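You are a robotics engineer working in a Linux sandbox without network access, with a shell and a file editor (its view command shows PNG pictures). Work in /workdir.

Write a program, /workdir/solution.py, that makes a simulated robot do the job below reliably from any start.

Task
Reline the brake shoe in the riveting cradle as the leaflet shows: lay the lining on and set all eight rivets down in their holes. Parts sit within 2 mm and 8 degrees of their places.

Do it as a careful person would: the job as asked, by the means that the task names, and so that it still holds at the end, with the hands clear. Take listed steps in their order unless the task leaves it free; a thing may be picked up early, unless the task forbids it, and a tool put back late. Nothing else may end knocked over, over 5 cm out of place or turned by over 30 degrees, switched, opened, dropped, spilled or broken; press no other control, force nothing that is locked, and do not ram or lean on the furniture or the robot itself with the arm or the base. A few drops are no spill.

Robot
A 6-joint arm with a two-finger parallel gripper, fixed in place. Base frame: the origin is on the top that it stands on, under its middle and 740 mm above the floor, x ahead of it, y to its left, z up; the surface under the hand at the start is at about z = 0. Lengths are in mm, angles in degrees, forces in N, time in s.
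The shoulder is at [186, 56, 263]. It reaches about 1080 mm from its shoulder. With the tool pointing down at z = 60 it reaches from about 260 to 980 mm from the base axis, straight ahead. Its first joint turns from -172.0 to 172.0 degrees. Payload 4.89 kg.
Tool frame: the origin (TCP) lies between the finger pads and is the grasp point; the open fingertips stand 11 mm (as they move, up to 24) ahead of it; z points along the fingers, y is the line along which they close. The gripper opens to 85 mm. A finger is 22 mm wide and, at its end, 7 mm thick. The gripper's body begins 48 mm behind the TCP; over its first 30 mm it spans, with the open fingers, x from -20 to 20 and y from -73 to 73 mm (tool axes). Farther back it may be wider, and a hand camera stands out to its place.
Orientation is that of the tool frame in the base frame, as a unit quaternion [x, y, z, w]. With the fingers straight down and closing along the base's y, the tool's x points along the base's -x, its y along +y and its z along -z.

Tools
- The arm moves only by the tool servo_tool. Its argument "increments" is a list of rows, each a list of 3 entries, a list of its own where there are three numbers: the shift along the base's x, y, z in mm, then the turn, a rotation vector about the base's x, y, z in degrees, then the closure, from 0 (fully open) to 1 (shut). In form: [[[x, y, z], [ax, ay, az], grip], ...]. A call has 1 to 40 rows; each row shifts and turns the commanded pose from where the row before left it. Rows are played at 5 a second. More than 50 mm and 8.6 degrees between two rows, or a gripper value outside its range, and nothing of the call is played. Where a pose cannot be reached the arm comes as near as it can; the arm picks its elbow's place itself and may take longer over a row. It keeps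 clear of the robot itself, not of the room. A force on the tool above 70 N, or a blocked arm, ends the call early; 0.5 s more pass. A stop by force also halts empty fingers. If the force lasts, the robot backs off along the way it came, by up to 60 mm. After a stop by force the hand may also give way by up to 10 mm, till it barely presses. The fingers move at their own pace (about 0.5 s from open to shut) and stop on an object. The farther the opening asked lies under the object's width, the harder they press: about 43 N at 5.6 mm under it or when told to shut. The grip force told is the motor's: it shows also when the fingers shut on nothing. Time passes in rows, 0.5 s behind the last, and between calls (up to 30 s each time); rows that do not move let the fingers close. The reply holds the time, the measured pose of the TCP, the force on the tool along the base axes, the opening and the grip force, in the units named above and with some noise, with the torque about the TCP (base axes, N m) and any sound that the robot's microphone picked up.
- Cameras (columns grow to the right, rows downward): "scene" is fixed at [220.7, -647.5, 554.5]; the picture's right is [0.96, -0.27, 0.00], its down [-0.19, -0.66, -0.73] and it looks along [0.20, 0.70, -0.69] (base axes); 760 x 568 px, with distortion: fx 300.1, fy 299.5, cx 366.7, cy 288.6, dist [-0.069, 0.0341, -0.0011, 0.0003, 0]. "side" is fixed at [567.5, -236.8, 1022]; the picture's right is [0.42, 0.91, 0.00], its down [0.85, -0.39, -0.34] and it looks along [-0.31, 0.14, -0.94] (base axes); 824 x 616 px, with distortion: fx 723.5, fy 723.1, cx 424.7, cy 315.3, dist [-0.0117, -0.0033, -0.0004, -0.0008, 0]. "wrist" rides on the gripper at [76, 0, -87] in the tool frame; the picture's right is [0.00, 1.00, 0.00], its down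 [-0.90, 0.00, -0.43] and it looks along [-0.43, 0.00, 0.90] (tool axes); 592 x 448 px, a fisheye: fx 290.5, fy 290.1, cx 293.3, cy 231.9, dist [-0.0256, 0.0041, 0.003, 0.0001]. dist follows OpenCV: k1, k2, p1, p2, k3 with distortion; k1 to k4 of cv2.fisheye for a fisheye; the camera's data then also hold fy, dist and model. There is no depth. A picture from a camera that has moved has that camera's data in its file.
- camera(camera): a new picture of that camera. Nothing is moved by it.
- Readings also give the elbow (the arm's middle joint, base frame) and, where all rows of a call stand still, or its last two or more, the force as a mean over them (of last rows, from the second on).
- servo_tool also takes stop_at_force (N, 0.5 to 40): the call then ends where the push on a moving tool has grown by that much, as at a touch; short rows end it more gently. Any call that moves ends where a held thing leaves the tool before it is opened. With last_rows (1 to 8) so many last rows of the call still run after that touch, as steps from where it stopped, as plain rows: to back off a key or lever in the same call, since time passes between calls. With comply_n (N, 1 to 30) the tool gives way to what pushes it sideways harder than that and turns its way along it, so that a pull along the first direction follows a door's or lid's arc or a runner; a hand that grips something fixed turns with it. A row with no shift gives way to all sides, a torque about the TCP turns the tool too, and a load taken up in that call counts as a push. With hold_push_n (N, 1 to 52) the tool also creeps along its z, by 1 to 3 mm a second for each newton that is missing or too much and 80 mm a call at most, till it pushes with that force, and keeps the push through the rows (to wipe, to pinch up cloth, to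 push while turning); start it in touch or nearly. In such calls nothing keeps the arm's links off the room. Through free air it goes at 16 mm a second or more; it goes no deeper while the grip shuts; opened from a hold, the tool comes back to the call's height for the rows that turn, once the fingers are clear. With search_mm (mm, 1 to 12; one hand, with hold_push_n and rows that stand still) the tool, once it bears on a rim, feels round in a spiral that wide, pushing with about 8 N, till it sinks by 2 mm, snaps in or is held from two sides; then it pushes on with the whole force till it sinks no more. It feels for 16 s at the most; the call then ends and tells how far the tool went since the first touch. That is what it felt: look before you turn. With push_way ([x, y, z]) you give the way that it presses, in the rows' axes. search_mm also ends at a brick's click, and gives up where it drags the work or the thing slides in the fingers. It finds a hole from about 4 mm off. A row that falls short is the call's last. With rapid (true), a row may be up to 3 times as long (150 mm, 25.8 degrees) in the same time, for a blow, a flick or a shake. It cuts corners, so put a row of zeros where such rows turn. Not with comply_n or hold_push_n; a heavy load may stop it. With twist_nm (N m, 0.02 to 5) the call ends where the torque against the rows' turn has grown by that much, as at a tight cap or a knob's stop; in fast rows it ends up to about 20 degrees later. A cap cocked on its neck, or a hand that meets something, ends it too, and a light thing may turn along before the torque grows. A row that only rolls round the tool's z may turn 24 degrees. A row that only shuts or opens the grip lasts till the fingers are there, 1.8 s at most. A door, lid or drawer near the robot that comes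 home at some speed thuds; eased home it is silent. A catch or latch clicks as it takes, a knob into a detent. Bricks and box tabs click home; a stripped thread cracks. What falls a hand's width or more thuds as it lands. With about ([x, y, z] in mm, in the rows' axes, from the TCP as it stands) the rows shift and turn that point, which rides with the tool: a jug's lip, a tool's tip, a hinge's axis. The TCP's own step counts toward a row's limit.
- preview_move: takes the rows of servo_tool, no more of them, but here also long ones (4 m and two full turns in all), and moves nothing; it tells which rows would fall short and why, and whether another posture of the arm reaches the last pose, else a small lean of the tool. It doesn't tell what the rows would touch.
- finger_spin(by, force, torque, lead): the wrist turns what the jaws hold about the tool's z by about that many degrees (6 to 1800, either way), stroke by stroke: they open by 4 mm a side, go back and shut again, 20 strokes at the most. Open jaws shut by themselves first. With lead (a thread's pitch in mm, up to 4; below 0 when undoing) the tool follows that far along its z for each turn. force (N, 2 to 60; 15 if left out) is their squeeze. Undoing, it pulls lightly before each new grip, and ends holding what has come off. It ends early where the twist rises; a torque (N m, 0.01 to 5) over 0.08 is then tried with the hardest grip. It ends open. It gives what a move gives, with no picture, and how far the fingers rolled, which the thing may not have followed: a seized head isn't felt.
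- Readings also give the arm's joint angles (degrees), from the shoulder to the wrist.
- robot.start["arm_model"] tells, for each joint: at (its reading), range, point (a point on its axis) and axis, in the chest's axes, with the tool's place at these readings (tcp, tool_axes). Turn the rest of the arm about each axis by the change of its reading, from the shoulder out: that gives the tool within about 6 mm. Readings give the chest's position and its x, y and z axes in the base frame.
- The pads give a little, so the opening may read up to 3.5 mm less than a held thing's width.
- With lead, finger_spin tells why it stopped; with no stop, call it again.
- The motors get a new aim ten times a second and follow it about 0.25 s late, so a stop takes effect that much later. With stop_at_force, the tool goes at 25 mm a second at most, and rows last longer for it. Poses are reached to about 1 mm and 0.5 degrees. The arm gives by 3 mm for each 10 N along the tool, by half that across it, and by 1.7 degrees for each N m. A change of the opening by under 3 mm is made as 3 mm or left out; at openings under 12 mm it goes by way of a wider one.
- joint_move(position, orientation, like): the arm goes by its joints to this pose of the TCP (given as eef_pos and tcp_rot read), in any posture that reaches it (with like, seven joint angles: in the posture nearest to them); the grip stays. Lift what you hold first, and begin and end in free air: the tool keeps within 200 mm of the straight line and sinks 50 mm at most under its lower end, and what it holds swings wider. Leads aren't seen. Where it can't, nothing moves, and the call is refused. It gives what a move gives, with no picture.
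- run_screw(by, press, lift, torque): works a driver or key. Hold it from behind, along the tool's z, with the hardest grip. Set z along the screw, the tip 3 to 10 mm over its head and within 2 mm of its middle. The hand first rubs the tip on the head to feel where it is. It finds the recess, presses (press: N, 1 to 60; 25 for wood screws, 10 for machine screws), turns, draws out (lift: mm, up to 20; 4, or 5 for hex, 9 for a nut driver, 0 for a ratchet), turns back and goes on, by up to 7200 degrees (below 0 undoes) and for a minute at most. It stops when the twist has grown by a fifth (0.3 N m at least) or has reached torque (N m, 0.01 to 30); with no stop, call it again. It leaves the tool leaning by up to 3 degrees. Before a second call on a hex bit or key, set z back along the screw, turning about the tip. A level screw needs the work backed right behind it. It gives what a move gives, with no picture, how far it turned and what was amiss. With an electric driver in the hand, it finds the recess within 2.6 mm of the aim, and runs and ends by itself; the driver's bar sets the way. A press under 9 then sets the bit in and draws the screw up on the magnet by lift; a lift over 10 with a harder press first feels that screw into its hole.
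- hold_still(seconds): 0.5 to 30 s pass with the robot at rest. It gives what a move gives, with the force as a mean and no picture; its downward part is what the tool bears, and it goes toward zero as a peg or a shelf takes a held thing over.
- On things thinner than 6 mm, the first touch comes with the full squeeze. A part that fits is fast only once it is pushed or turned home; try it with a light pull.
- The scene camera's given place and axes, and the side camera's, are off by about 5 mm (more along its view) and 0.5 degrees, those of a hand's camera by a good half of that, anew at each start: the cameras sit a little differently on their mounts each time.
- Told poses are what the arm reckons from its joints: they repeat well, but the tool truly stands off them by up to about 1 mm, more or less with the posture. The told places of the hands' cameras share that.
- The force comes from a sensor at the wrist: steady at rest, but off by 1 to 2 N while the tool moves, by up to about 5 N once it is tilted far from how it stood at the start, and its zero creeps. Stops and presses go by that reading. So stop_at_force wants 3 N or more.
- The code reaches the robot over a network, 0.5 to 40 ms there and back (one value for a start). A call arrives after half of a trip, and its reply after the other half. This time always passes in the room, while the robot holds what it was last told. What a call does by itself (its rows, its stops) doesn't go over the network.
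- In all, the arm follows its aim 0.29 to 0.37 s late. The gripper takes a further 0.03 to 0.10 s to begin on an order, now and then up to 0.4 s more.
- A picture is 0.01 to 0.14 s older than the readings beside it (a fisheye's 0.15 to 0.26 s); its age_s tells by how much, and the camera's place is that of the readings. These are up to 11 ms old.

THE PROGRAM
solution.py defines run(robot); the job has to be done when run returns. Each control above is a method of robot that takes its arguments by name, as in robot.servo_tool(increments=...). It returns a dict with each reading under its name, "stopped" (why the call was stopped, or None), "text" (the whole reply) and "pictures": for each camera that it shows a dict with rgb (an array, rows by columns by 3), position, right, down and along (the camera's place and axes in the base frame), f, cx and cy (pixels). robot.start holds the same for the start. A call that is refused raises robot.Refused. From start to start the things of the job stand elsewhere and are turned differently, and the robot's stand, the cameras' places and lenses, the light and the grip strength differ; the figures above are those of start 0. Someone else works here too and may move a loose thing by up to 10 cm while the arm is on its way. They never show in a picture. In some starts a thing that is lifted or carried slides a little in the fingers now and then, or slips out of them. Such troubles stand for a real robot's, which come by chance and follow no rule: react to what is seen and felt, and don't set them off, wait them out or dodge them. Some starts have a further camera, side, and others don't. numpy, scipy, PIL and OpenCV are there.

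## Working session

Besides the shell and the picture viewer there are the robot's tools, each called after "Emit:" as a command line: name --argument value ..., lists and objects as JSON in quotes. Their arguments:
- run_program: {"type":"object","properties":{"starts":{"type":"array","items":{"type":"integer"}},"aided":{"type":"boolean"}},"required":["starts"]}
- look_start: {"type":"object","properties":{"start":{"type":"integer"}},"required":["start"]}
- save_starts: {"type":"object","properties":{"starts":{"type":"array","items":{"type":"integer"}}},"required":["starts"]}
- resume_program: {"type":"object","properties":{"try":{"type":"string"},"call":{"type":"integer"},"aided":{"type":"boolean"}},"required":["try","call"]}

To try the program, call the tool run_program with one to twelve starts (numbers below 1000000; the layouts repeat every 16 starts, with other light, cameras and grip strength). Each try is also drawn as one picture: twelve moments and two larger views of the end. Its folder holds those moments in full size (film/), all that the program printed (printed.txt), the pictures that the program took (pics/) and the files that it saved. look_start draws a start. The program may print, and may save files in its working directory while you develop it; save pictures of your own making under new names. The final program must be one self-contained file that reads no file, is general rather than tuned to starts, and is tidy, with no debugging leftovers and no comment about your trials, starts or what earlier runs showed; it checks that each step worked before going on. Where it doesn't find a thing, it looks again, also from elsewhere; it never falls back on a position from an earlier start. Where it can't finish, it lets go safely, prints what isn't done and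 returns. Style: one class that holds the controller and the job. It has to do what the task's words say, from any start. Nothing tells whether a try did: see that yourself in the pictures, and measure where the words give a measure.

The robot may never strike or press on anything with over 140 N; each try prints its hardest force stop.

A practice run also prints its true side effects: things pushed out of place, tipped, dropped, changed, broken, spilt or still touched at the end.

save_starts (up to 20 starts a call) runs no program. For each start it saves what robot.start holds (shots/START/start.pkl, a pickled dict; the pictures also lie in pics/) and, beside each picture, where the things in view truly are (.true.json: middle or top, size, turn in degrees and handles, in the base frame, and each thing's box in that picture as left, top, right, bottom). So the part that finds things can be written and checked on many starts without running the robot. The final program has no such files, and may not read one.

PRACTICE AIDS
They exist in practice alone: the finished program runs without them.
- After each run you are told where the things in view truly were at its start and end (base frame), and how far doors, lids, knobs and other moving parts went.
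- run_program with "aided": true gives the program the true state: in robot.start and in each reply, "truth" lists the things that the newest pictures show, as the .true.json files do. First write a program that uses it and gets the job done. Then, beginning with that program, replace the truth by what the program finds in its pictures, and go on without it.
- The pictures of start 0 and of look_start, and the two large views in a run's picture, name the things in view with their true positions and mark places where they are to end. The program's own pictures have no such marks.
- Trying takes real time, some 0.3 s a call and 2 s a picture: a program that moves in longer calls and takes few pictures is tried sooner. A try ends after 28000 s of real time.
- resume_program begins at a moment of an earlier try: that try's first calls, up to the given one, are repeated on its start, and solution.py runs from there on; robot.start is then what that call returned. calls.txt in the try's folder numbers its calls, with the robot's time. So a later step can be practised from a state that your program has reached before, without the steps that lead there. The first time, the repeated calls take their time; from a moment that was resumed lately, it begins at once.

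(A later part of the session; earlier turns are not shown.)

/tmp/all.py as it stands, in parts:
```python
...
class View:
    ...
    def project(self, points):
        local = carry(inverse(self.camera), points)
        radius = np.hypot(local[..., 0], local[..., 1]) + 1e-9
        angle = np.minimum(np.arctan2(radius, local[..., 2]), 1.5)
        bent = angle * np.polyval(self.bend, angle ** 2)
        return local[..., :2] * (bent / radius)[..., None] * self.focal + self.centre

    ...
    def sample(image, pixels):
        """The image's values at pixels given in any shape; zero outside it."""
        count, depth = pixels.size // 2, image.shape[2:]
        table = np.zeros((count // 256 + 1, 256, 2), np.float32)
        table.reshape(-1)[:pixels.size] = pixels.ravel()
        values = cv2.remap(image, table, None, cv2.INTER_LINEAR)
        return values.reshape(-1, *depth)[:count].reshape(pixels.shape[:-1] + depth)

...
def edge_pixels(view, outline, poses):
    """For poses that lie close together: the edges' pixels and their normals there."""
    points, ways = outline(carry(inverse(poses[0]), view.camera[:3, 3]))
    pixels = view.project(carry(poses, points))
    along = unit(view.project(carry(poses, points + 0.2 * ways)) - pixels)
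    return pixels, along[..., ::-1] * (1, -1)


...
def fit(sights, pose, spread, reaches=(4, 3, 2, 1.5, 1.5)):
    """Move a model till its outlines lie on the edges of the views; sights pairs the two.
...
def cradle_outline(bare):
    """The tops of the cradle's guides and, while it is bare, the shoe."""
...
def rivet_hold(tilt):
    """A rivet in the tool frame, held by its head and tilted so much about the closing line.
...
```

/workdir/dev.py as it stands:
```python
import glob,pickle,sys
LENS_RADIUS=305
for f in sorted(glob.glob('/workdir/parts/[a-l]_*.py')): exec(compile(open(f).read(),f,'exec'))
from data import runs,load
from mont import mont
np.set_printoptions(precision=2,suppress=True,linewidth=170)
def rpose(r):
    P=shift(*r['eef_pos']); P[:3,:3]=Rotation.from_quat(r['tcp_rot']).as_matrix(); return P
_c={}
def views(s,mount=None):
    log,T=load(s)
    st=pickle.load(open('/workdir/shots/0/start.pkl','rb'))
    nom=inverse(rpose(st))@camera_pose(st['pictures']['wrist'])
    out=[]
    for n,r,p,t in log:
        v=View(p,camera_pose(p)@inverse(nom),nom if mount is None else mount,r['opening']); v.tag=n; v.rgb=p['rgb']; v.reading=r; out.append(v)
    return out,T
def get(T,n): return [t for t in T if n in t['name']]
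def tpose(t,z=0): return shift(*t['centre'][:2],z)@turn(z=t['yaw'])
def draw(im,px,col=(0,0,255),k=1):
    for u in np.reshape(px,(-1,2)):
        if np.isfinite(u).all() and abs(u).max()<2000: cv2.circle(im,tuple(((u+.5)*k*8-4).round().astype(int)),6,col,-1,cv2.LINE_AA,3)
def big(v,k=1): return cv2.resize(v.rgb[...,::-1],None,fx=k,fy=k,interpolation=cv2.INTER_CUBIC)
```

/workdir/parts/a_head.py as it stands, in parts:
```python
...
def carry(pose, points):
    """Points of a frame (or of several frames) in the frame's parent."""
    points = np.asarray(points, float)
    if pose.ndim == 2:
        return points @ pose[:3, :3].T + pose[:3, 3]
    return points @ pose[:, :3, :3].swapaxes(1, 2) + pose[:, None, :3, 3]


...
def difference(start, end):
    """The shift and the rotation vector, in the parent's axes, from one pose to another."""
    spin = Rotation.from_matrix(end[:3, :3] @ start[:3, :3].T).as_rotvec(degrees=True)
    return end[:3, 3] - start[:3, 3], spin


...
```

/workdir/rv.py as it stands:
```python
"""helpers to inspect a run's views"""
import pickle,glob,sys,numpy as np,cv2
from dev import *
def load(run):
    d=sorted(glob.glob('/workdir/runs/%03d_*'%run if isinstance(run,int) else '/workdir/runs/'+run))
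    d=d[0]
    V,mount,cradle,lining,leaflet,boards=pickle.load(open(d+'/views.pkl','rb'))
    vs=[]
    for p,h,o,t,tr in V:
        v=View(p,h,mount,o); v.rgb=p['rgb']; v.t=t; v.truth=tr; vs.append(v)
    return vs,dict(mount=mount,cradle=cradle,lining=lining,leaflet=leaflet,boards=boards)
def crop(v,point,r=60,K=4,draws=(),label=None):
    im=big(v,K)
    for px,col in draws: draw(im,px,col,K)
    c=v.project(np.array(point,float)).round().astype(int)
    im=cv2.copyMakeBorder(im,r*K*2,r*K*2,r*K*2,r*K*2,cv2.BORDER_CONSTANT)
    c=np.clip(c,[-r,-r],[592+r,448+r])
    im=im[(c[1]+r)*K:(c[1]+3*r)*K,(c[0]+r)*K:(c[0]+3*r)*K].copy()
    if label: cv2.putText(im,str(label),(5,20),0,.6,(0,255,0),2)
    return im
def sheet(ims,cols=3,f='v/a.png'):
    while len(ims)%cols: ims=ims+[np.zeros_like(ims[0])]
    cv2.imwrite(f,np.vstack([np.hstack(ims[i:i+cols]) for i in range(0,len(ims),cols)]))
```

View /workdir/v/a.png

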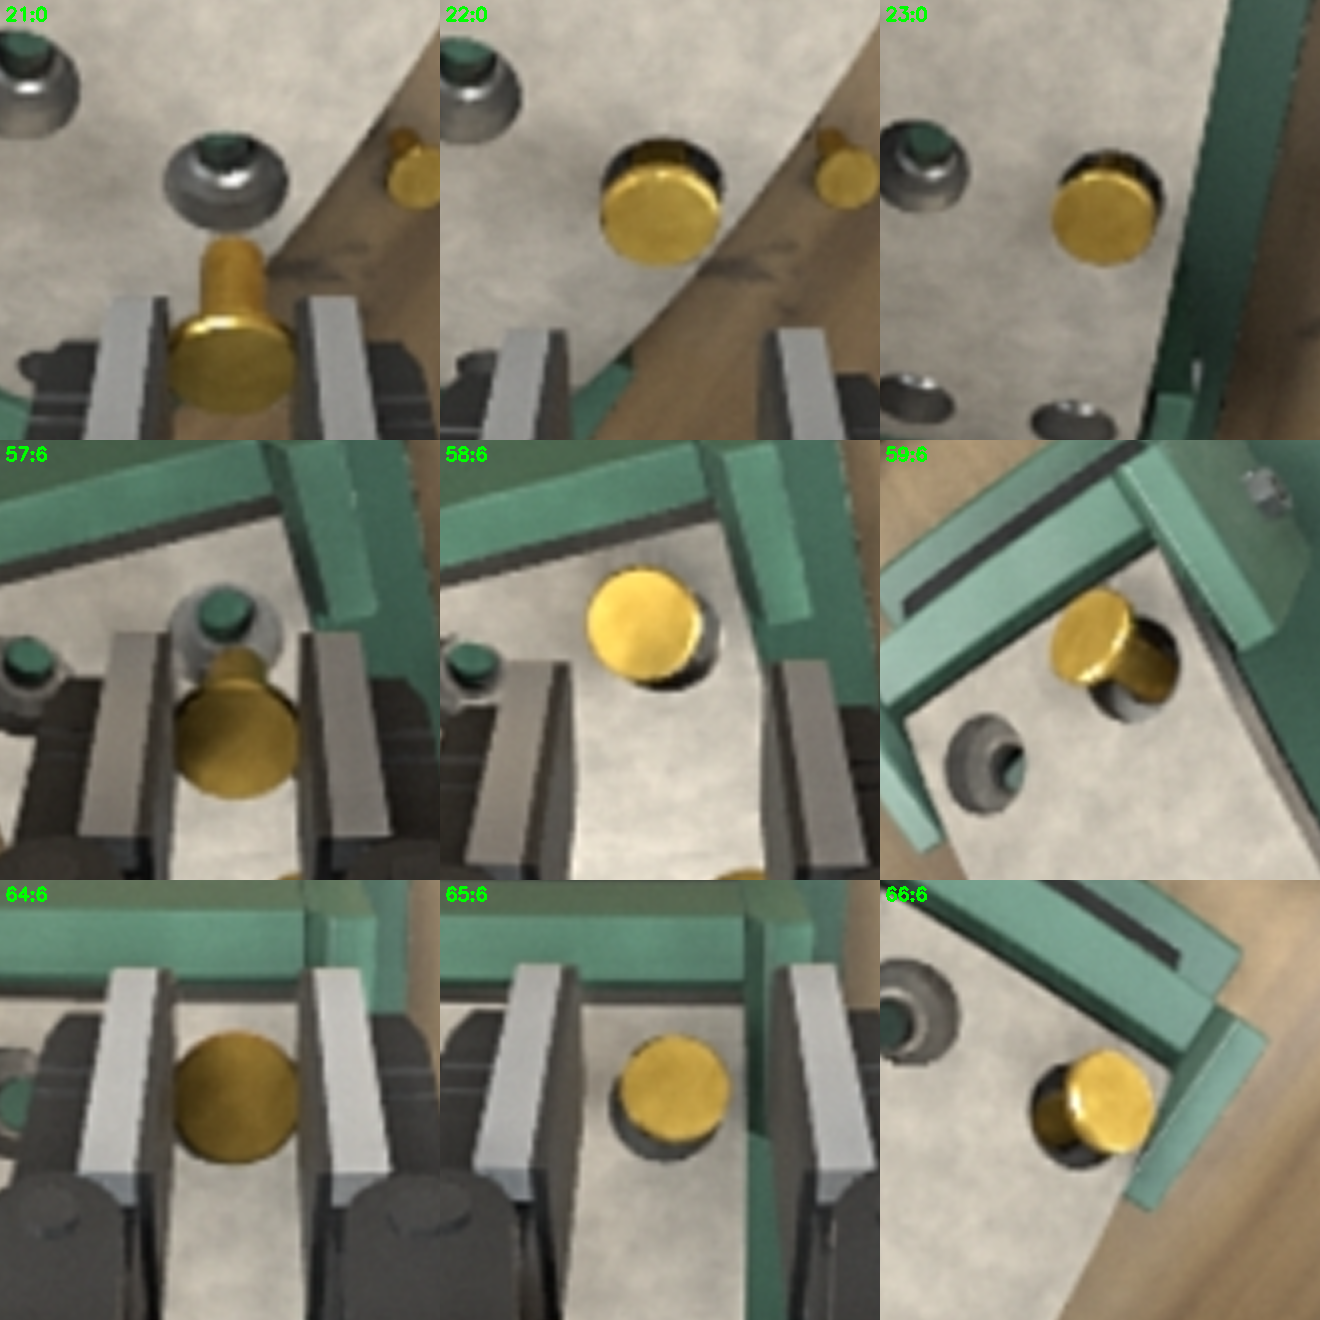

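```bash
cd /workdir && grep -v "stopped: stopped in row" runs/016_start20/notes.txt | cut -c1-150 | sed -n 8,135p
```

```text
17s c16 #4 cradle fit 0.84 [310.0 25.1 98.2] -89.82
17s c16 #4 flip
31s c21 #5 lining 0.96 [288.0 291.8 52.0]
42s c28 #6 lining 0.90 [309.9 25.0 143.9]
42s c28 #6 in hand [0.5 -0.0 1.0] [-0.1 0.5 -0.2]
46s c30 #6 push [0.0 0.0 0.0] left 8.31 (1.10 3.70 -1.80)
48s c31 #6 push [0.0 -1.7 0.0] left 10.91 (1.00 3.10 -1.80)
50s c32 #6 push [-0.0 1.7 0.0] left 8.61 (0.10 0.60 -3.00)
52s c33 #6 push [1.7 0.0 0.0] left 3.91 (0.30 0.20 -2.40)
59s c41 #8 lining 0.91 [310.8 24.7 108.7]
59s c41 #8 lining off [0.6 -0.0 0.3] [-0.1 0.0 0.2]
67s c47 #10 flip
90s c64 #15 leaflet 1.00
90s c64 #15 board 0.98 0.93 [336.0 -234.9]
90s c64 #15 board 1.00 0.91 [306.7 290.6]
90s c64 #15 rivets ((0.89 (292 -379 21) 1.00) (0.80 (263 -331 33) 1.00) (0.81 (190 -222 21) 1.00) (0.80 (183 -298 21) 1.00) (0.72 (400 -259 33) 1.00) 
97s c67 #16 pick [292.1 -378.8 21.0] match 0.81 [0.2 0.6 0.0] [0.0 0.0 0.0] cost 10.57 lean 10.00 hold -10 [-83.2 15.2 135.0 149.5 80.0 -93.3]
109s c74 #17 held 0.60 [-0.5 -0.0 -0.3] [0.0 1.6 -0.0] cost 7.95 lean 5.00 [-16.9 -25.9 153.0 122.5 91.9 -136.8]
109s c74 #17    true slide [-0.1 0.0 0.0] err [-0.2 -0.1 -0.4]
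109s c74 #17 set 0 depth 13.09 lining [0.2 0.0 0.8]
113s c76 #17 push [0.0 0.0 0.0] left -0.53 (1.20 0.70 -0.30)
116s c79 #18 seat 0 True (0.73 1.00 1.00 0.00)
120s c82 #19 pick [341.7 -211.9 33.0] match 0.46 [0.3 0.4 0.0] [0.0 0.0 0.0] cost 4.35 lean 0.00 hold 0 [-59.3 3.9 145.9 149.7 90.0 -99.3]
130s c89 #20 held 0.47 [-0.2 -0.0 -0.2] [0.2 -1.2 0.0] cost 4.17 lean 9.08 [-7.8 -18.0 152.0 135.3 99.0 -68.2]
130s c89 #20    true slide [-0.8 -1.3 -1.0] err [0.3 1.2 0.8]
130s c89 #20 set 1 depth 14.20 lining [-0.4 1.0 0.7]
134s c91 #20 push [0.0 0.0 0.0] left -0.68 (-0.40 2.10 0.40)
137s c94 #21 seat 1 True (0.52 1.00 1.00 0.00)
142s c97 #22 pick [190.2 -222.3 21.0] match 0.61 [-0.5 -0.6 0.0] [0.0 0.0 0.0] cost 12.92 lean 10.00 hold 10 [-85.4 -2.1 152.1 141.0 94.3 -25.0]
154s c104 #23 held 0.52 [-0.2 -0.1 -0.0] [0.7 5.7 0.1] cost 7.79 lean 7.29 [-34.3 -25.6 152.3 119.9 92.5 -80.0]
154s c104 #23    true slide [1.5 -0.1 -1.2] err [-0.6 -0.1 1.3]
154s c104 #23 set 2 depth 12.93 lining [-0.8 -0.3 0.4]
157s c106 #23 push [0.0 0.0 0.0] left -0.44 (-0.20 0.00 -0.10)
161s c109 #24 seat 2 True (0.48 1.00 1.00 0.00)
164s c112 #25 pick [399.5 -258.6 33.0] match 0.83 [-0.0 0.0 0.0] [0.0 0.0 0.0] cost 4.35 lean 0.00 hold 0 [-55.6 12.6 134.6 147.2 90.0 -55.6]
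173s c119 #26 held 0.60 [-1.2 -0.0 -0.8] [0.2 2.8 -0.0] cost 3.78 lean 8.92 [-39.8 -23.4 152.2 123.0 83.2 -70.5]
173s c119 #26    true slide [-0.6 -0.2 -1.1] err [-0.1 0.1 0.3]
173s c119 #26 set 3 depth 14.20 lining [-0.5 -0.1 0.3]
177s c121 #26 push [0.0 0.0 0.0] left 0.23 (-1.40 1.70 6.90)
180s c124 #27 seat 3 True (0.60 1.00 1.00 0.00)
184s c127 #28 pick [183.2 -297.7 21.0] match 0.78 [-0.4 0.3 0.0] [0.0 0.0 0.0] cost 10.01 lean 0.00 hold 0 [-92.1 2.5 151.1 153.6 90.0 -92.1]
196s c134 #29 held 0.58 [-0.9 -0.1 -0.6] [0.6 1.0 -0.0] cost 10.01 lean 27.18 [22.0 -2.9 147.0 133.4 115.1 -80.9]
196s c134 #29    true slide [0.4 -0.0 -1.4] err [-1.1 -0.1 0.8]
196s c134 #29 set 4 depth 14.12 lining [-0.2 0.3 0.6]
200s c136 #29 push [0.0 0.0 0.0] left -0.01 (-1.00 5.10 3.90)
204s c139 #30 seat 4 True (0.56 1.00 1.00 0.00)
209s c142 #31 pick [263.2 -330.8 33.0] match 0.69 [-0.3 0.0 0.0] [0.0 0.0 0.0] cost 10.48 lean 0.00 hold 0 [-78.6 8.3 140.5 148.8 90.0 -78.6]
222s c149 #32 held 0.61 [-0.4 -0.0 -0.3] [0.2 1.6 -0.0] cost 9.50 lean 27.18 [20.0 0.8 143.8 134.8 115.5 -53.1]
222s c149 #32    true slide [0.6 0.0 -1.7] err [-0.7 -0.1 1.5]
222s c149 #32 set 5 depth 14.12 lining [-0.4 0.3 0.6]
225s c151 #32 push [0.0 0.0 0.0] left -0.49 (2.00 3.50 3.10)
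229s c154 #33 seat 5 True (0.57 1.00 1.00 0.00)
234s c157 #34 pick [339.7 -258.0 33.0] match 0.74 [0.9 -0.0 0.0] [0.0 0.0 0.0] cost 11.66 lean 0.00 hold 0 [-63.3 7.3 141.7 149.0 90.0 -63.3]
243s c164 #35 held 0.22 [-1.0 -0.0 -0.6] [0.6 2.9 -0.0] cost 7.49 lean 27.02 [-65.0 -12.0 148.6 111.8 79.1 -67.7]
243s c164 #35    true slide [0.4 -0.5 -1.3] err [-0.8 0.4 0.7]
255s c170 #35 TROUBLE the rivet is not made out in the hand
260s c179 #38 rivets ((0.89 (287 246 33) 1.00) (0.37 (363 107 36) 1.00))
263s c182 #39 pick [287.5 245.8 33.0] match 0.97 [0.1 0.0 0.0] [0.0 0.0 0.0] cost 9.05 lean 0.00 hold 0 [23.6 1.5 148.5 150.0 90.0 -86.4]
275s c189 #40 held 0.19 [-0.2 -0.1 -0.1] [0.2 2.5 -0.0] cost 9.05 lean 27.02 [-65.0 -12.0 148.6 111.8 79.1 -67.7]
275s c189 #40    true slide [0.5 -0.5 -0.0] err [-0.2 0.4 -0.1]
287s c195 #40 TROUBLE the rivet is not made out in the hand
293s c204 #43 rivets ((0.90 (286 246 33) 1.00) (0.41 (378 116 23) 0.20))
295s c207 #44 pick [286.4 246.1 33.0] match 0.97 [-0.0 0.2 0.0] [0.0 0.0 0.0] cost 9.05 lean 0.00 hold 0 [23.8 1.4 148.6 150.0 90.0 -86.2]
308s c214 #45 held 0.18 [-0.2 0.0 -0.1] [-0.4 2.7 -0.0] cost 9.05 lean 27.02 [-65.0 -12.0 148.6 111.8 79.1 -67.7]
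308s c214 #45    true slide [1.1 0.4 -0.2] err [-0.8 -0.3 0.1]
320s c220 #45 TROUBLE the rivet is not made out in the hand
325s c229 #48 rivets ((0.89 (287 246 33) 1.00) (0.42 (363 107 36) 1.00))
328s c232 #49 pick [287.4 245.8 33.0] match 0.95 [-0.0 0.2 0.0] [0.0 0.0 0.0] cost 9.05 lean 0.00 hold 0 [23.6 1.4 148.5 150.0 90.0 -86.4]
340s c239 #50 held 0.20 [-0.6 -0.1 -0.4] [-0.0 2.4 -0.0] cost 9.05 lean 27.02 [-65.0 -12.0 148.6 111.8 79.1 -67.7]
340s c239 #50    true slide [-0.2 0.4 -0.4] err [0.0 -0.4 -0.1]
352s c245 #50 TROUBLE the rivet is not made out in the hand
358s c254 #53 rivets ((0.92 (287 247 33) 1.00) (0.39 (363 107 36) 1.00))
360s c257 #54 pick [287.4 247.1 33.0] match 0.94 [0.3 0.4 0.0] [0.0 0.0 0.0] cost 9.06 lean 0.00 hold 0 [23.9 1.6 148.4 150.0 90.0 -86.1]
373s c264 #55 held 0.17 [-0.2 0.0 -0.1] [-0.3 2.7 -0.0] cost 9.06 lean 27.02 [-65.0 -12.0 148.6 111.8 79.1 -67.7]
373s c264 #55    true slide [-0.1 -0.1 0.2] err [0.4 0.2 -0.3]
385s c270 #55 TROUBLE the rivet is not made out in the hand
390s c279 #58 rivets ((0.89 (287 246 33) 1.00) (0.38 (363 107 36) 1.00))
393s c282 #59 pick [287.2 246.1 33.0] match 0.96 [0.3 0.4 0.0] [0.0 0.0 0.0] cost 9.05 lean 0.00 hold 0 [23.7 1.5 148.5 150.0 90.0 -86.3]
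406s c289 #60 held 0.21 [-0.4 -0.0 -0.2] [0.4 2.7 -0.0] cost 9.05 lean 27.02 [-65.0 -12.0 148.6 111.8 79.1 -67.7]
406s c289 #60    true slide [0.7 0.0 -0.9] err [-0.6 -0.1 0.7]
418s c295 #60 TROUBLE the rivet is not made out in the hand
423s c304 #63 rivets ((0.90 (287 246 33) 1.00) (0.39 (363 107 36) 1.00))
426s c307 #64 pick [287.2 246.4 33.0] match 0.93 [0.1 0.2 0.0] [0.0 0.0 0.0] cost 9.05 lean 0.00 hold 0 [23.8 1.5 148.5 150.0 90.0 -86.2]
438s c314 #65 held 0.21 [-0.3 0.1 -0.2] [-1.0 2.8 0.0] cost 9.05 lean 27.02 [-65.0 -12.0 148.6 111.8 79.1 -67.7]
438s c314 #65    true slide [-0.7 0.6 -0.0] err [0.9 -0.4 -0.2]
450s c320 #65 TROUBLE the rivet is not made out in the hand
456s c329 #68 rivets ((0.89 (287 247 33) 1.00) (0.35 (361 119 23) 0.20))
459s c332 #69 pick [286.9 246.7 33.0] match 0.94 [0.1 -0.0 0.0] [0.0 0.0 0.0] cost 9.05 lean 0.00 hold 0 [23.8 1.5 148.5 150.0 90.0 -86.2]
471s c339 #70 held 0.19 [-0.2 0.0 -0.1] [-0.6 2.8 -0.0] cost 9.05 lean 27.02 [-65.0 -12.0 148.6 111.8 79.1 -67.7]
471s c339 #70    true slide [-0.3 -0.1 -0.1] err [0.6 0.2 0.0]
483s c345 #70 TROUBLE the rivet is not made out in the hand
489s c354 #73 rivets ((0.88 (287 247 33) 1.00) (0.37 (363 107 36) 1.00))
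492s c357 #74 pick [287.1 246.7 33.0] match 0.96 [0.1 0.2 0.0] [0.0 0.0 0.0] cost 9.05 lean 0.00 hold 0 [23.8 1.5 148.5 150.0 90.0 -86.2]
504s c364 #75 held 0.17 [0.1 0.1 0.1] [-0.6 2.3 0.0] cost 9.05 lean 27.02 [-65.0 -12.0 148.6 111.8 79.1 -67.7]
504s c364 #75    true slide [1.2 0.4 0.5] err [-0.8 -0.3 -0.4]
516s c370 #75 TROUBLE the rivet is not made out in the hand
522s c379 #78 rivets ((0.91 (287 246 33) 1.00) (0.38 (363 107 36) 1.00))
524s c382 #79 pick [286.6 246.0 33.0] match 0.95 [0.1 0.1 0.0] [0.0 0.0 0.0] cost 9.05 lean 0.00 hold 0 [23.7 1.4 148.6 150.0 90.0 -86.3]
537s c389 #80 held 0.16 [-0.2 -0.0 -0.1] [0.3 2.3 -0.0] cost 9.05 lean 27.02 [-65.0 -12.0 148.6 111.8 79.1 -67.7]
537s c389 #80    true slide [0.4 0.3 -0.9] err [-0.2 -0.4 0.8]
549s c395 #80 TROUBLE the rivet is not made out in the hand
555s c404 #83 rivets ((0.90 (287 246 33) 1.00) (0.36 (363 107 36) 1.00))
557s c407 #84 pick [287.4 245.6 33.0] match 0.96 [0.1 0.4 0.0] [0.0 0.0 0.0] cost 9.05 lean 0.00 hold 0 [23.6 1.4 148.6 150.0 90.0 -86.4]
570s c414 #85 held 0.17 [-0.2 0.0 -0.1] [-0.2 2.3 -0.0] cost 9.05 lean 27.02 [-65.0 -12.0 148.6 111.8 79.1 -67.7]
570s c414 #85    true slide [0.6 0.6 -0.3] err [-0.4 -0.5 0.2]
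582s c420 #85 TROUBLE the rivet is not made out in the hand
588s c429 #88 rivets ((0.91 (286 246 33) 1.00) (0.40 (364 108 36) 1.00))
590s c432 #89 pick [286.2 246.4 33.0] match 0.96 [0.1 0.2 0.0] [0.0 0.0 0.0] cost 9.05 lean 0.00 hold 0 [23.8 1.4 148.6 150.0 90.0 -86.2]
603s c439 #90 held 0.19 [-0.2 0.1 -0.1] [-0.6 2.5 0.0] cost 9.05 lean 27.02 [-65.0 -12.0 148.6 111.8 79.1 -67.7]
603s c439 #90    true slide [0.7 -0.2 0.2] err [-0.4 0.4 -0.3]
615s c445 #90 TROUBLE the rivet is not made out in the hand
621s c454 #93 rivets ((0.90 (286 246 33) 1.00) (0.37 (363 108 36) 1.00))
624s c457 #94 pick [286.4 246.5 33.0] match 0.94 [0.1 0.0 0.0] [0.0 0.0 0.0] cost 9.05 lean 0.00 hold 0 [23.8 1.4 148.6 150.0 90.0 -86.2]
636s c464 #95 held 0.21 [-0.2 0.1 -0.1] [-0.7 3.2 0.0] cost 9.05 lean 27.02 [-65.0 -12.0 148.6 111.8 79.1 -67.7]
636s c464 #95    true slide [-0.1 0.5 0.4] err [0.5 -0.3 -0.4]
648s c470 #95 TROUBLE the rivet is not made out in the hand
654s c479 #98 rivets ((0.90 (287 246 33) 1.00) (0.39 (363 108 36) 1.00))
657s c482 #99 pick [287.0 246.5 33.0] match 0.94 [0.0 0.4 0.0] [0.0 0.0 0.0] cost 9.05 lean 0.00 hold 0 [23.8 1.5 148.5 150.0 90.0 -86.2]
669s c489 #100 held 0.22 [-0.3 0.1 -0.2] [-0.6 2.9 0.0] cost 9.06 lean 27.02 [-65.0 -12.0 148.6 111.8 79.1 -67.7]
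669s c489 #100    true slide [-0.2 0.5 0.5] err [0.4 -0.3 -0.6]
682s c495 #100 TROUBLE the rivet is not made out in the hand
687s c504 #103 rivets ((0.89 (287 247 33) 1.00) (0.39 (363 107 36) 1.00))
690s c507 #104 pick [287.0 246.8 33.0] match 0.96 [0.2 0.3 0.0] [0.0 0.0 0.0] cost 9.05 lean 0.00 hold 0 [23.8 1.5 148.5 150.0 90.0 -86.2]
703s c514 #105 held 0.22 [-0.4 0.1 -0.2] [-0.3 3.4 -0.0] cost 9.06 lean 27.02 [-65.0 -12.0 148.6 111.8 79.1 -67.7]
703s c514 #105    true slide [0.5 0.3 -0.6] err [-0.3 -0.1 0.3]
715s c520 #105 TROUBLE the rivet is not made out in the hand
721s c529 #108 rivets ((0.90 (287 246 33) 1.00) (0.37 (363 107 36) 1.00))
723s c532 #109 pick [286.9 246.4 33.0] match 0.95 [0.4 0.4 0.0] [0.0 0.0 0.0] cost 9.05 lean 0.00 hold 0 [23.8 1.5 148.5 150.0 90.0 -86.2]
```

```bash
cd /workdir && cat exp/e1.py exp/e2.py; ls runs; sed -n 84,88p runs/016_start19/replies.txt | cut -c1-700; head -5 runs/016_start20/calls.txt; sed -n 155,165p runs/016_start20/calls.txt
```

```text
def note(*a): pass
def run(robot):
    np.set_printoptions(precision=1,suppress=True,linewidth=170)
    me=Reliner.__new__(Reliner); me.robot=robot; me.reading=robot.start; me.aim=me.pose(); me.opening=0.0
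    L=shift(310,-75,109)@turn(z=-90); hole=L@on_arch(LINING_RADIUS,*HOLES[5])
    out=open('notes.txt','w')
    def inhand():
        r=robot.camera(camera='wrist')
        t=min([t for t in r['truth'] if t['name'].endswith('rivet')],key=lambda t:np.linalg.norm(np.array(t['centre'])-me.pose()[:3,3]))
        return carry(inverse(me.pose()),t['centre']),t['tilt'],[q['centre'] for q in r['truth'] if q['name'].endswith('lining')]
    R=me.aim.copy(); R[:3,3]=0
    def at(ex,ey,depth):
        P=R.copy(); P[:3,3]=carry(hole,(0,0,-depth))-carry(R,(-0.5-ex,0.3-ey,39.3)); return P
    def state():
        tip=carry(me.pose(),(-0.5,0.3,39.3))-hole[:3,3]
        f=np.array(me.reading.get('mean force',me.reading.get('mean_force',me.reading['force'])))
        return 'tip',tip@R[:3,:3],'F',(f-f0)@R[:3,:3]
    def play(poses,rest,**o):
        poses=list(poses)+[poses[-1]]*rest
        me.reading=robot.servo_tool(increments=me.rows(poses),**o); me.aim=poses[-1]
        if me.reading['stopped']: me.aim=me.pose(); print('  stopped',me.reading['stopped'][:90],file=out)
    print(list(robot.start.keys()),file=out)
    play([at(0,0,-4)],3); f0=np.array(me.reading['force']); print(list(me.reading.keys()),inhand(),file=out)
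    for ex,ey in ((0,0),(0,1),(0,-1),(1,0),(-1,0),(0,2),(0,-2),(2,0),(-2,0),(0,3),(3,0),(-3,0)):
        play([at(ex,ey,-2)],1)
        print('offset',ex,ey,file=out)
        for d in (10,13.5):
            play(between(me.aim,at(ex,ey,d),3),3); print('  d',d,*state(),file=out)
        play(between(me.aim,at(ex,ey,-4),5),1)
        if abs(ex)+abs(ey)>1 or ex==-1: print('  inhand',*inhand(),file=out,flush=True)

import pickle,time
def note(*a): pass
def flipj(j):
    j=np.array(j,float); j[...,3]=(j[...,3]+180+70)%360-70; j[...,4]*=-1; j[...,5]=wrap(j[...,5]+180); return j
def seven(j): return [float(x) for x in np.insert(j,2,0)]
def run(robot):
    np.set_printoptions(precision=1,suppress=True,linewidth=170)
    out=open('notes.txt','w')
    def P(*a): print(*a,file=out,flush=True)
    me=Reliner(robot); me.opening=28
    me.play(sweep([me.aim,hand_pose((400,0,380),0)]),1)
    def jm(j):
        T=arm_of(np.array([j],float))[0][0]
        try:
            me.reading=robot.joint_move(position=T[:3,3].tolist(),orientation=Rotation.from_matrix(T[:3,:3]).as_quat().tolist(),like=seven(j)); me.aim=T
            P('jm',np.array(j),T[:3,3],'->',me.reading['text'][:60],me.reading['joint angles'],me.reading['stopped'],me.reading['text'][-150:]); return True
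        except robot.Refused as e: P('jm',np.array(j),'REFUSED',e); return False
    def rows(j0,j1,n):
        poses=arm_of(np.linspace(j0,j1,n+1)[1:])[0]
        for k in range(0,n,8):
            try: me.play(poses[k:k+8],0)
            except Trouble as e: P('trouble',e)
            P('rows',me.reading['time_s'],np.linspace(j0,j1,n+1)[min(k+8,n)],me.reading['joint angles'])
    A=np.array([-23,-8,128,120,90,60.]); B=np.array([-23,8,120,-52,-90,60.])
    me.play(sweep([me.aim,arm_of(A[None])[0][0]]),1); P(me.reading['joint angles'],me.reading['eef_pos'],me.reading['time_s'])
    if jm(B): jm(A)
    for t in (0.4,0.6,1.0): jm(A+(B-A)*t)
    for t in (0.6,0.4,0.0): jm(A+(B-A)*t)
    rows(A,B,40)
    if me.reading['joint angles'][5]>0:
        for t in (0.4,0.6,1.0): jm(A+(B-A)*t)
    if me.reading['joint angles'][5]>0: return
    J=np.array([-25,3,126,-51,-90,0.]); jm(J)
    rng=np.random.default_rng(1); log=[]
    def jflip(poses):
        along = poses[:, :3, 2]
        wrist = poses[:, :3, 3] - HAND_LENGTH * along - SHOULDER
        reach = np.maximum(np.hypot(wrist[:, 0], wrist[:, 1]), ARM_OFFSET)
        first = np.arctan2(wrist[:, 1], wrist[:, 0]) - np.arcsin(ARM_OFFSET / reach)
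        link=-unit(np.cross(along,arm_axes(first)[1]))
        return np.degrees(np.arctan2((poses[:, :3, 1] * link).sum(1), -(poses[:, :3, 0] * link).sum(1)))
    p1=me.aim; t0=time.time()
    for i in range(450):
        az=rng.uniform(-45,45); z=rng.choice([rng.uniform(20,70),rng.uniform(20,70),rng.uniform(90,170)])
        u=np.array([np.cos(np.radians(az)),np.sin(np.radians(az)),0]); b=np.array([60,0,0])
        ta=rng.uniform(0,360); tm=rng.uniform(0,28)
        T=turn(*tm*np.array([np.cos(np.radians(ta)),np.sin(np.radians(ta)),0]))
        six=rng.uniform(-140,140); yaw=az-28+180-six
        cands=[yaw,az-28+180+six]
        R0=hand_pose((0,0,0),yaw); R=T@R0; wz=-R[:3,2]*242; r0=290-wz@u*.9
        pa=shift(*b+u*340+[0,0,170])@R0; pb=shift(*b+u*r0+[0,0,z])@R
        mid=between(p1,pa,1e4,1e4)[0]
        d=jflip(np.array([p1,pa])); 
        y0=heading(-p1[:3,0]); dy=(az-(d[1]-d[0])); 
        dy=wrap(yaw-y0); dy=min((dy,dy+360,dy-360),key=lambda v:abs(v-(az-(d[1]-d[0]))))
        way=[shift(*(p1[:3,3]+(pa[:3,3]-p1[:3,3])*f))@hand_pose((0,0,0),y0+dy*f) for f in (.5,1)]+[pb]+[shift(*-u*6*(k+1))@pb for k in range(36)]
        try: txt=robot.preview_move(increments=me.rows(way))['text']
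        except robot.Refused as e: txt='REF '+str(e)
        log.append((np.array(way),txt))
        if time.time()-t0>400: break
    pickle.dump(log,open('log.pkl','wb'))
002_start0
003_start0
004_start0
005_start0
006_start0
007_start19
007_start20
007_start21
007_start27
008_start27
009_start16
009_start17
009_start18
009_start22
009_start23
009_start24
009_start25
009_start26
009_start28
009_start29
009_start30
009_start43
010_start16
011_start16
012_start16
013_start16
014_start16
015_start16
016_start16
016_start19
016_start20
c84 camera 0  {'camera': 'wrist'} | taken
c85 servo_tool 4 [0.6 -2.6 -13.8] {} | time_s: 127.9 ; eef_pos: [292.6, 59.7, 147.1] ; tcp_rot: [0.862, -0.505, -0.051, 0.014] ; force: [0.3, -0.7, 1.0] ; moment: [0.06, 0.02, 0.01] ; opening: 15.7 ; grip_force: 34.6 ; joint angles: [-18.9, -23.9, 0.0, 154.1, 124.1, 90.5, -138.1] ; elbow: [-101.1, 62.0, 651.1] ; joints allow a turn about the tool's z of: [310.0, -30.0] ; chest position: [-0.1, 0.0, 263.1] ; chest axes: [[1.0, 0.0, 0.0], [0.0, 1.0, 0.0], [0.0, 0.0, 1.0]]
c86 servo_tool 6 [-0.1 -1.9 -11.9] {'stop_at_force': 10} | time_s: 129.8 ; eef_pos: [293.3, 57.2, 136.0] ; tcp_rot: [0.862, -0.505, -0.049, 0.016] ; force: [1.3, -1.8, 3.8] ; moment: [-0.06, -0.23, 0.0] ; opening: 15.7 ; grip_force: 34.9 ; joint angles: [-19.3, -21.6, 0.0, 155.4, 128.0, 90.7, -138.5] ; elbow: [-86.0, 57.9, 658.1] ; joints allow a turn about the tool's z of: [310.0, -30.0] ; chest position: [-0.1, 0.0, 263.1] ; chest axes: [[1.0, 0.0, 0.0], [0.0, 1.0, 0.0], [0.0, 0.0, 1.0]]
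c87 servo_tool 5 [-0.9 1.5 -0.2] {'stop_at_force': 10} | time_s: 131.5 ; eef_pos: [292.6, 58.5, 135.9] ; tcp_rot: [0.862, -0.505, -0.047, 0.015] ; force: [2.2, -2.9, 4.2] ; moment: [0.02, -0.19, -0.02] ; opening: 15.7 ; grip_force: 34.6 ; joint angles: [-19.1, -21.8, 0.0, 155.5, 128.0, 90.7, -138.2] ; elbow: [-87.0, 58.1, 658.0] ; joints allow a turn about the tool's z of: [310.0, -30.0] ; chest position: [-0.1, 0.0, 263.1] ; chest axes: [[1.0, 0.0, 0.0], [0.0, 1.0, 0.0], [0.0, 0.0, 1.0]]
c88 servo_tool 5 [1.7 -2.9 0.5] {'stop_at_force': 10} | time_s: 133.2 ; eef_pos: [293.3, 56.6, 135.8] ; tcp_rot: [0.862, -0.505, -0.051, 0.014] ; force: [-1.3, 1.1, 1.0] ; moment: [0.02, -0.17, -0.02] ; opening: 15.7 ; grip_force: 35.2 ; joint angles: [-19.7, -21.5, 0.0, 155.3, 127.7, 90.5, -138.9] ; elbow: [-85.1, 59.0, 658.0] ; joints allow a turn about the tool's z of: [310.0, -30.0] ; chest position: [-0.1, 0.0, 263.1] ; chest axes: [[1.0, 0.0, 0.0], [0.0, 1.0, 0.0], [0.0, 0.0, 1.0]]
1 1.3 s servo_tool
2 1.3 s preview_move
3 3.6 s servo_tool
4 3.6 s camera
5 3.9 s preview_move
155 229.1 s preview_move
156 233.8 s servo_tool
157 233.8 s camera
158 235.3 s servo_tool
159 237.0 s servo_tool
160 238.7 s servo_tool
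161 240.5 s servo_tool
162 240.6 s preview_move
163 242.8 s servo_tool
164 242.9 s camera
165 243.1 s preview_move
```

```bash
cd /workdir && cut -c1-120 runs/013_start16/notes.txt | sed -n 2,70p; python3 - <<'E'
import re,numpy as np
np.set_printoptions(precision=1,suppress=True)
# commanded vs measured in an uninterrupted chain
L=open('/workdir/runs/016_start20/replies.txt').read().split('\n')
aim=np.array([398.9,-436.5,369.5]); first=True; out=[]
for l in L[:165]:
    m=re.match(r'c(\d+) servo_tool (\d+) \[(.*?)\] (\{.*?\}) \|(.*)',l)
    if not m: continue
    d=np.array(m[3].split(),float); p=np.array(eval(re.search(r'eef_pos: (\[.*?\])',m[5])[1]))
    if first or 'stopped' in m[5] or 'out of reach' in m[5]: aim=p.copy(); first=False; out.append(f'c{m[1]} reset'); continue
    aim=aim+d; out.append(f"c{m[1]}{'G' if 'stop_at' in m[4] else ''}{p-aim}")
print(' '.join(out))
E
```

```text
['stopped', 'text', 'time_s', 'eef_pos', 'tcp_rot', 'force', 'mean force', 'moment', 'opening', 'grip_force', 'joint ang
offset 0 0
  d 10 tip [-0.2  0.  10.2] F [ 0.3  0.1 -0.8]
  d 13.5 tip [-0.1  0.4 13.9] F [ 0.9 -0.3 -0.1]
offset 0 1
  d 10 tip [-1.   0.8 10.4] F [ 1.3 -0.7 -4.2]
  d 13.5 tip [-0.3  1.1 13.7] F [ 2.3 -1.  -1. ]
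offset 0 -1
  d 10 tip [-1.1  0.1  8.8] F [ 1.1  1.7 -5.7]
  d 13.5 tip [ 0.   0.1 14.2] F [ 0.3  2.6 -1.2]
offset 1 0
  d 10 tip [ 0.  -0.2  9.7] F [-0.6 -0.2 -0.5]
  d 13.5 tip [ 0.   0.1 13.3] F [ 0.5 -0.2 -0.5]
offset -1 0
  d 10 tip [-1.4  0.   9.1] F [ 2.6 -0.4 -4.4]
  d 13.5 tip [-0.7 -0.1 13.3] F [ 3.7 -0.4 -3.1]
  inhand [-0.7 -0.1 28.4] 27 [[311.0, -75.0, 89.0]]
offset 0 2
  d 10 tip [-0.9  1.1  8.5] F [ 0.3 -1.2 -3.6]
  d 13.5 tip [-0.6  1.1 13.4] F [ 0.6 -3.2 -1.1]
  inhand [-0.8 -0.3 28.9] 27 [[311.0, -74.0, 89.0]]
offset 0 -2
  d 10 tip [-0.7 -2.1  7.5] F [ 0.7 -0.1 -8. ]
  d 13.5 tip [-1.5 -1.8  8. ] F [  0.8   2.5 -19.4]
  inhand [ 0.3 -0.7 28.2] 30 [[311.0, -75.0, 89.0]]
offset 2 0
  d 10 tip [ 0.8 -0.2  8.1] F [ 1.2  0.3 -6.6]
  d 13.5 tip [ 0.4 -0.4  8.7] F [ -0.5   0.3 -14.3]
  inhand [ 0.6 -0.3 28. ] 30 [[311.0, -75.0, 89.0]]
offset -2 0
  d 10 tip [-2.9 -0.2  8.8] F [ 0.7  1.2 -1.6]
  d 13.5 tip [-2.3  0.3 12.9] F [ 0.1  2.4 -5.2]
  inhand [-0.4 -1.1 28. ] 30 [[311.0, -75.0, 89.0]]
offset 0 3
  d 10 tip [-1.3  2.3  9.1] F [ 0.6 -1.2 -2.1]
  d 13.5 tip [-1.3  1.2  9.7] F [  0.2  -3.8 -10.5]
  inhand [ 0.3  0.1 28. ] 30 [[310.0, -74.0, 89.0]]
offset 3 0
  d 10 tip [ 1.8 -0.5  8.4] F [ 0.3  0.5 -4.3]
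  d 13.5 tip [ 1.6 -0.3  8.7] F [ -0.1   1.4 -14.9]
  inhand [ 0.8 -0.2 27.8] 30 [[310.0, -74.0, 89.0]]
offset -3 0
  d 10 tip [-3.4  0.1  9.2] F [ 0.9 -0.1 -1.4]
  d 13.5 tip [-3.4  0.2  9.7] F [  2.9   2.3 -11.5]
  inhand [ 1.2 -0.3 27.3] 30 [[310.0, -75.0, 89.0]]
c1 reset c3[-0.3  0.1  0.4] c6[ 0.  -0.6  0.2] c9[-0.3  0.1 -0.1] c12[ 0.1 -0.4 -0.3] c15[-0.3 -0.3  0. ] c17[-0.1 -0.7 -0.3] c18[ 0.4 -1.   0.6] c20[-0.3 -0.3  0.1] c22[-0.2 -0.9  0.3] c23G[-0.3 -0.9  0.7] c24[ 0.  -0.7  1.1] c25[-0.1 -0.8  0.2] c27[ 0.2 -0.5  0.5] c29[0.5 0.1 0.3] c30 reset c31 reset c32 reset c33 reset c34[0. 0. 0.] c35[ 0.1  0.1 -0.6] c37[-0.1  0.   0.2] c40[ 0.2  0.  -0.4] c43[-0.   0.3  0. ] c46[-0.   0.3 -0.5] c48[ 0.2 -0.5  0.1] c49[-0.3  0.  -0. ] c51[-0.5 -0.2  0.3] c54[-0.8 -0.4  0.1] c57[-0.3 -0.2 -0.1] c60[-0.9 -0.5  0.1] c63[-0.8 -0.3  0.1] c66[-0.5 -0.2  0.1] c68[-0.2 -0.   0.4] c69G[-0.4 -0.3 -0.1] c70[-0.4 -0.3 -0.1] c71[-0.5 -0.1 -0.1] c73[-0.1 -0.5 -0.1] c75[-0.7 -0.6  0. ] c76G[-0.8  0.4 -0.4] c77[-0.8 -0.4 -0.1] c78[-1.1 -0.1  0. ] c81[-0.4 -0.3 -0.3] c83[-0.5 -0.1 -0.6] c84G[-0.4 -0.3 -0.5] c85[-0.4 -0.2 -0.4] c86[-0.5  0.2 -1. ] c88[-0.3 -0.7 -0.1] c90[-0.5 -0.3 -0.4] c91G[-0.9 -0.4 -0.4] c92[-0.9 -0.4 -0.4] c93[-0.8 -1.  -0.7] c96[-0.3 -0.6 -0.5] c98[-0.6 -0.8 -0.6] c99G[-0.2 -0.9 -0.6] c100[-0.2 -0.9 -0.5] c101[-0.4 -0.2 -0.6] c103[-0.3 -0.5 -0.4] c105[-0.  -0.3 -0.5] c106G[-0.  -0.8 -0.2] c107[-0.  -0.8 -0.2] c108[ 0.1 -0.6 -0.3] c111[-0.8 -1.  -1.1] c113[-0. -0. -1.] c114G[-0.2 -0.1 -0.4] c115[-0.2 -0.1 -0.4] c116[-0.1 -0.7 -0.9] c118[-0.2 -1.1 -1. ] c120[-0.3 -0.9 -0.4] c121G[-0.1 -0.9  0.5] c122[-0.1 -0.9  0.5] c123[ 0.1 -1.2 -0.8] c126[-0.3 -0.7 -1.4] c128[-0. -1. -1.] c129G[-0.  -1.  -1.4] c130[-0.  -1.  -1.3] c131[-0.  -0.7 -1.4] c133[ 0.6 -1.1 -0.9] c135[ 0.1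 -0.5 -1.9] c136G[0.3 0.1 0.3] c137[0.3 0.2 0.3] c138[-0.2 -0.8 -1.6] c141[ 0.2 -0.8 -1.6] c143[ 0.3 -1.  -1.4] c144G[ 0.5 -1.1 -1.3] c145[ 0.6 -1.1 -1. ] c146[ 0.3 -1.4 -1.8] c148[ 0.3 -1.1 -1.1] c150[ 0.2 -1.  -1. ] c151G[ 0.5 -0.2  0. ] c152[ 0.5 -0.2  0. ] c153[-0.4 -0.9 -1.3] c156[-0.3 -0.8 -0.9] c158[ 0.1 -0.4 -1.2] c159G[ 0.1 -0.6 -0.9] c160[ 0.1 -0.5 -0.8] c161[-0.  -0.6 -1.4] c163[-0.4 -1.1 -1.7]
```

```bash
cd /workdir && cat > t7.py <<'E'
from rv import *
ims=[]
for r in ('016_start16','016_start19','016_start20'):
    vs,st=load(r); v=vs[6]
    for bare in (False,):
        c,s=fit([(v,cradle_outline(bare))],st['cradle'],(1,1,0.5,0,0,0.5))
        print(r,bare,s,difference(st['cradle'],c))
    px=edge_pixels(v,cradle_outline(False),st['cradle'][None])[0][0]
    im=big(v,1); draw(im,px,(0,0,255),1); ims.append(im)
    v=vs[5]; im=big(v,1); ims.append(im)
sheet(ims,2)
E
python3 t7.py
```

```text
016_start16 False 0.6299740076065063 (array([ 0.01, -0.26, -0.06]), array([0.  , 0.  , 0.18]))
016_start19 False 0.5603752136230469 (array([-0.07,  0.03, -0.15]), array([ 0.,  0., -0.]))
016_start20 False 0.45318999886512756 (array([0.35, 0.24, 0.12]), array([0.  , 0.  , 0.12]))
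```

View /workdir/v/a.png

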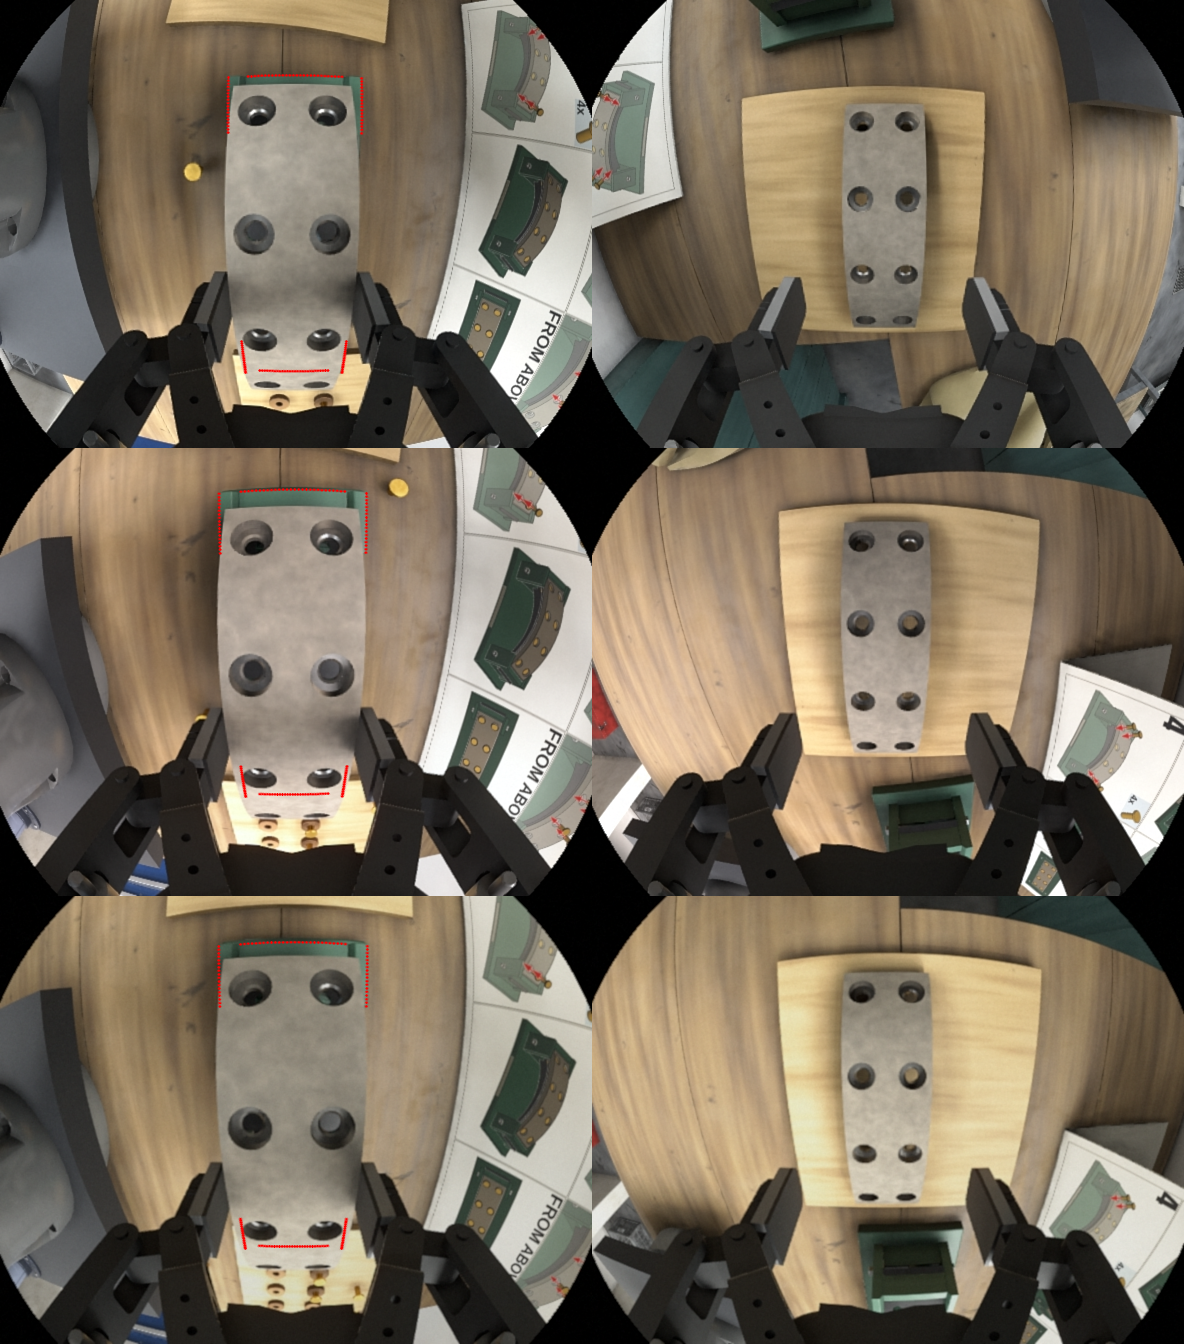

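```bash
cd /workdir && cat > t7.py <<'E'
from rv import *
ims=[]
for r,I in (('016_start20',(35,32)),('016_start19',(39,)),('016_start16',(29,41,40))):
    vs,st=load(r)
    for i in I:
        v=vs[i]; P=v.hand@rivet_hold(0)
        ims.append(crop(v,carry(P,(0,0,-6)),45,4,label=i))
        px=v.project(carry(P,[(0,0,-1),(3,0,-1),(-3,0,-1),(0,0,-13)])); print(i,v.sample(v.layers['yellow'],px),v.sample(v.layers['green'],px),v.sample(v.layers['brass'],px))
sheet(ims,3)
E
python3 t7.py
```

```text
35 [0.01 0.01 0.01 0.88] [5.51 5.51 5.5  4.9 ] [0. 0. 0. 1.]
32 [0.84 0.87 0.87 0.78] [4.43 4.31 4.53 5.09] [1. 1. 1. 1.]
39 [-0.01 -0.01 -0.01  0.23] [5.52 5.52 5.52 5.39] [0. 0. 0. 0.]
29 [0.04 0.01 1.05 0.57] [5.32 5.49 4.26 4.36] [0. 0. 1. 1.]
41 [0.2  0.12 0.25 0.99] [5.56 5.56 5.56 4.54] [0.   0.   0.05 1.  ]
40 [0.15 0.17 0.15 0.18] [4.97 4.99 5.   5.05] [0. 0. 0. 0.]
```

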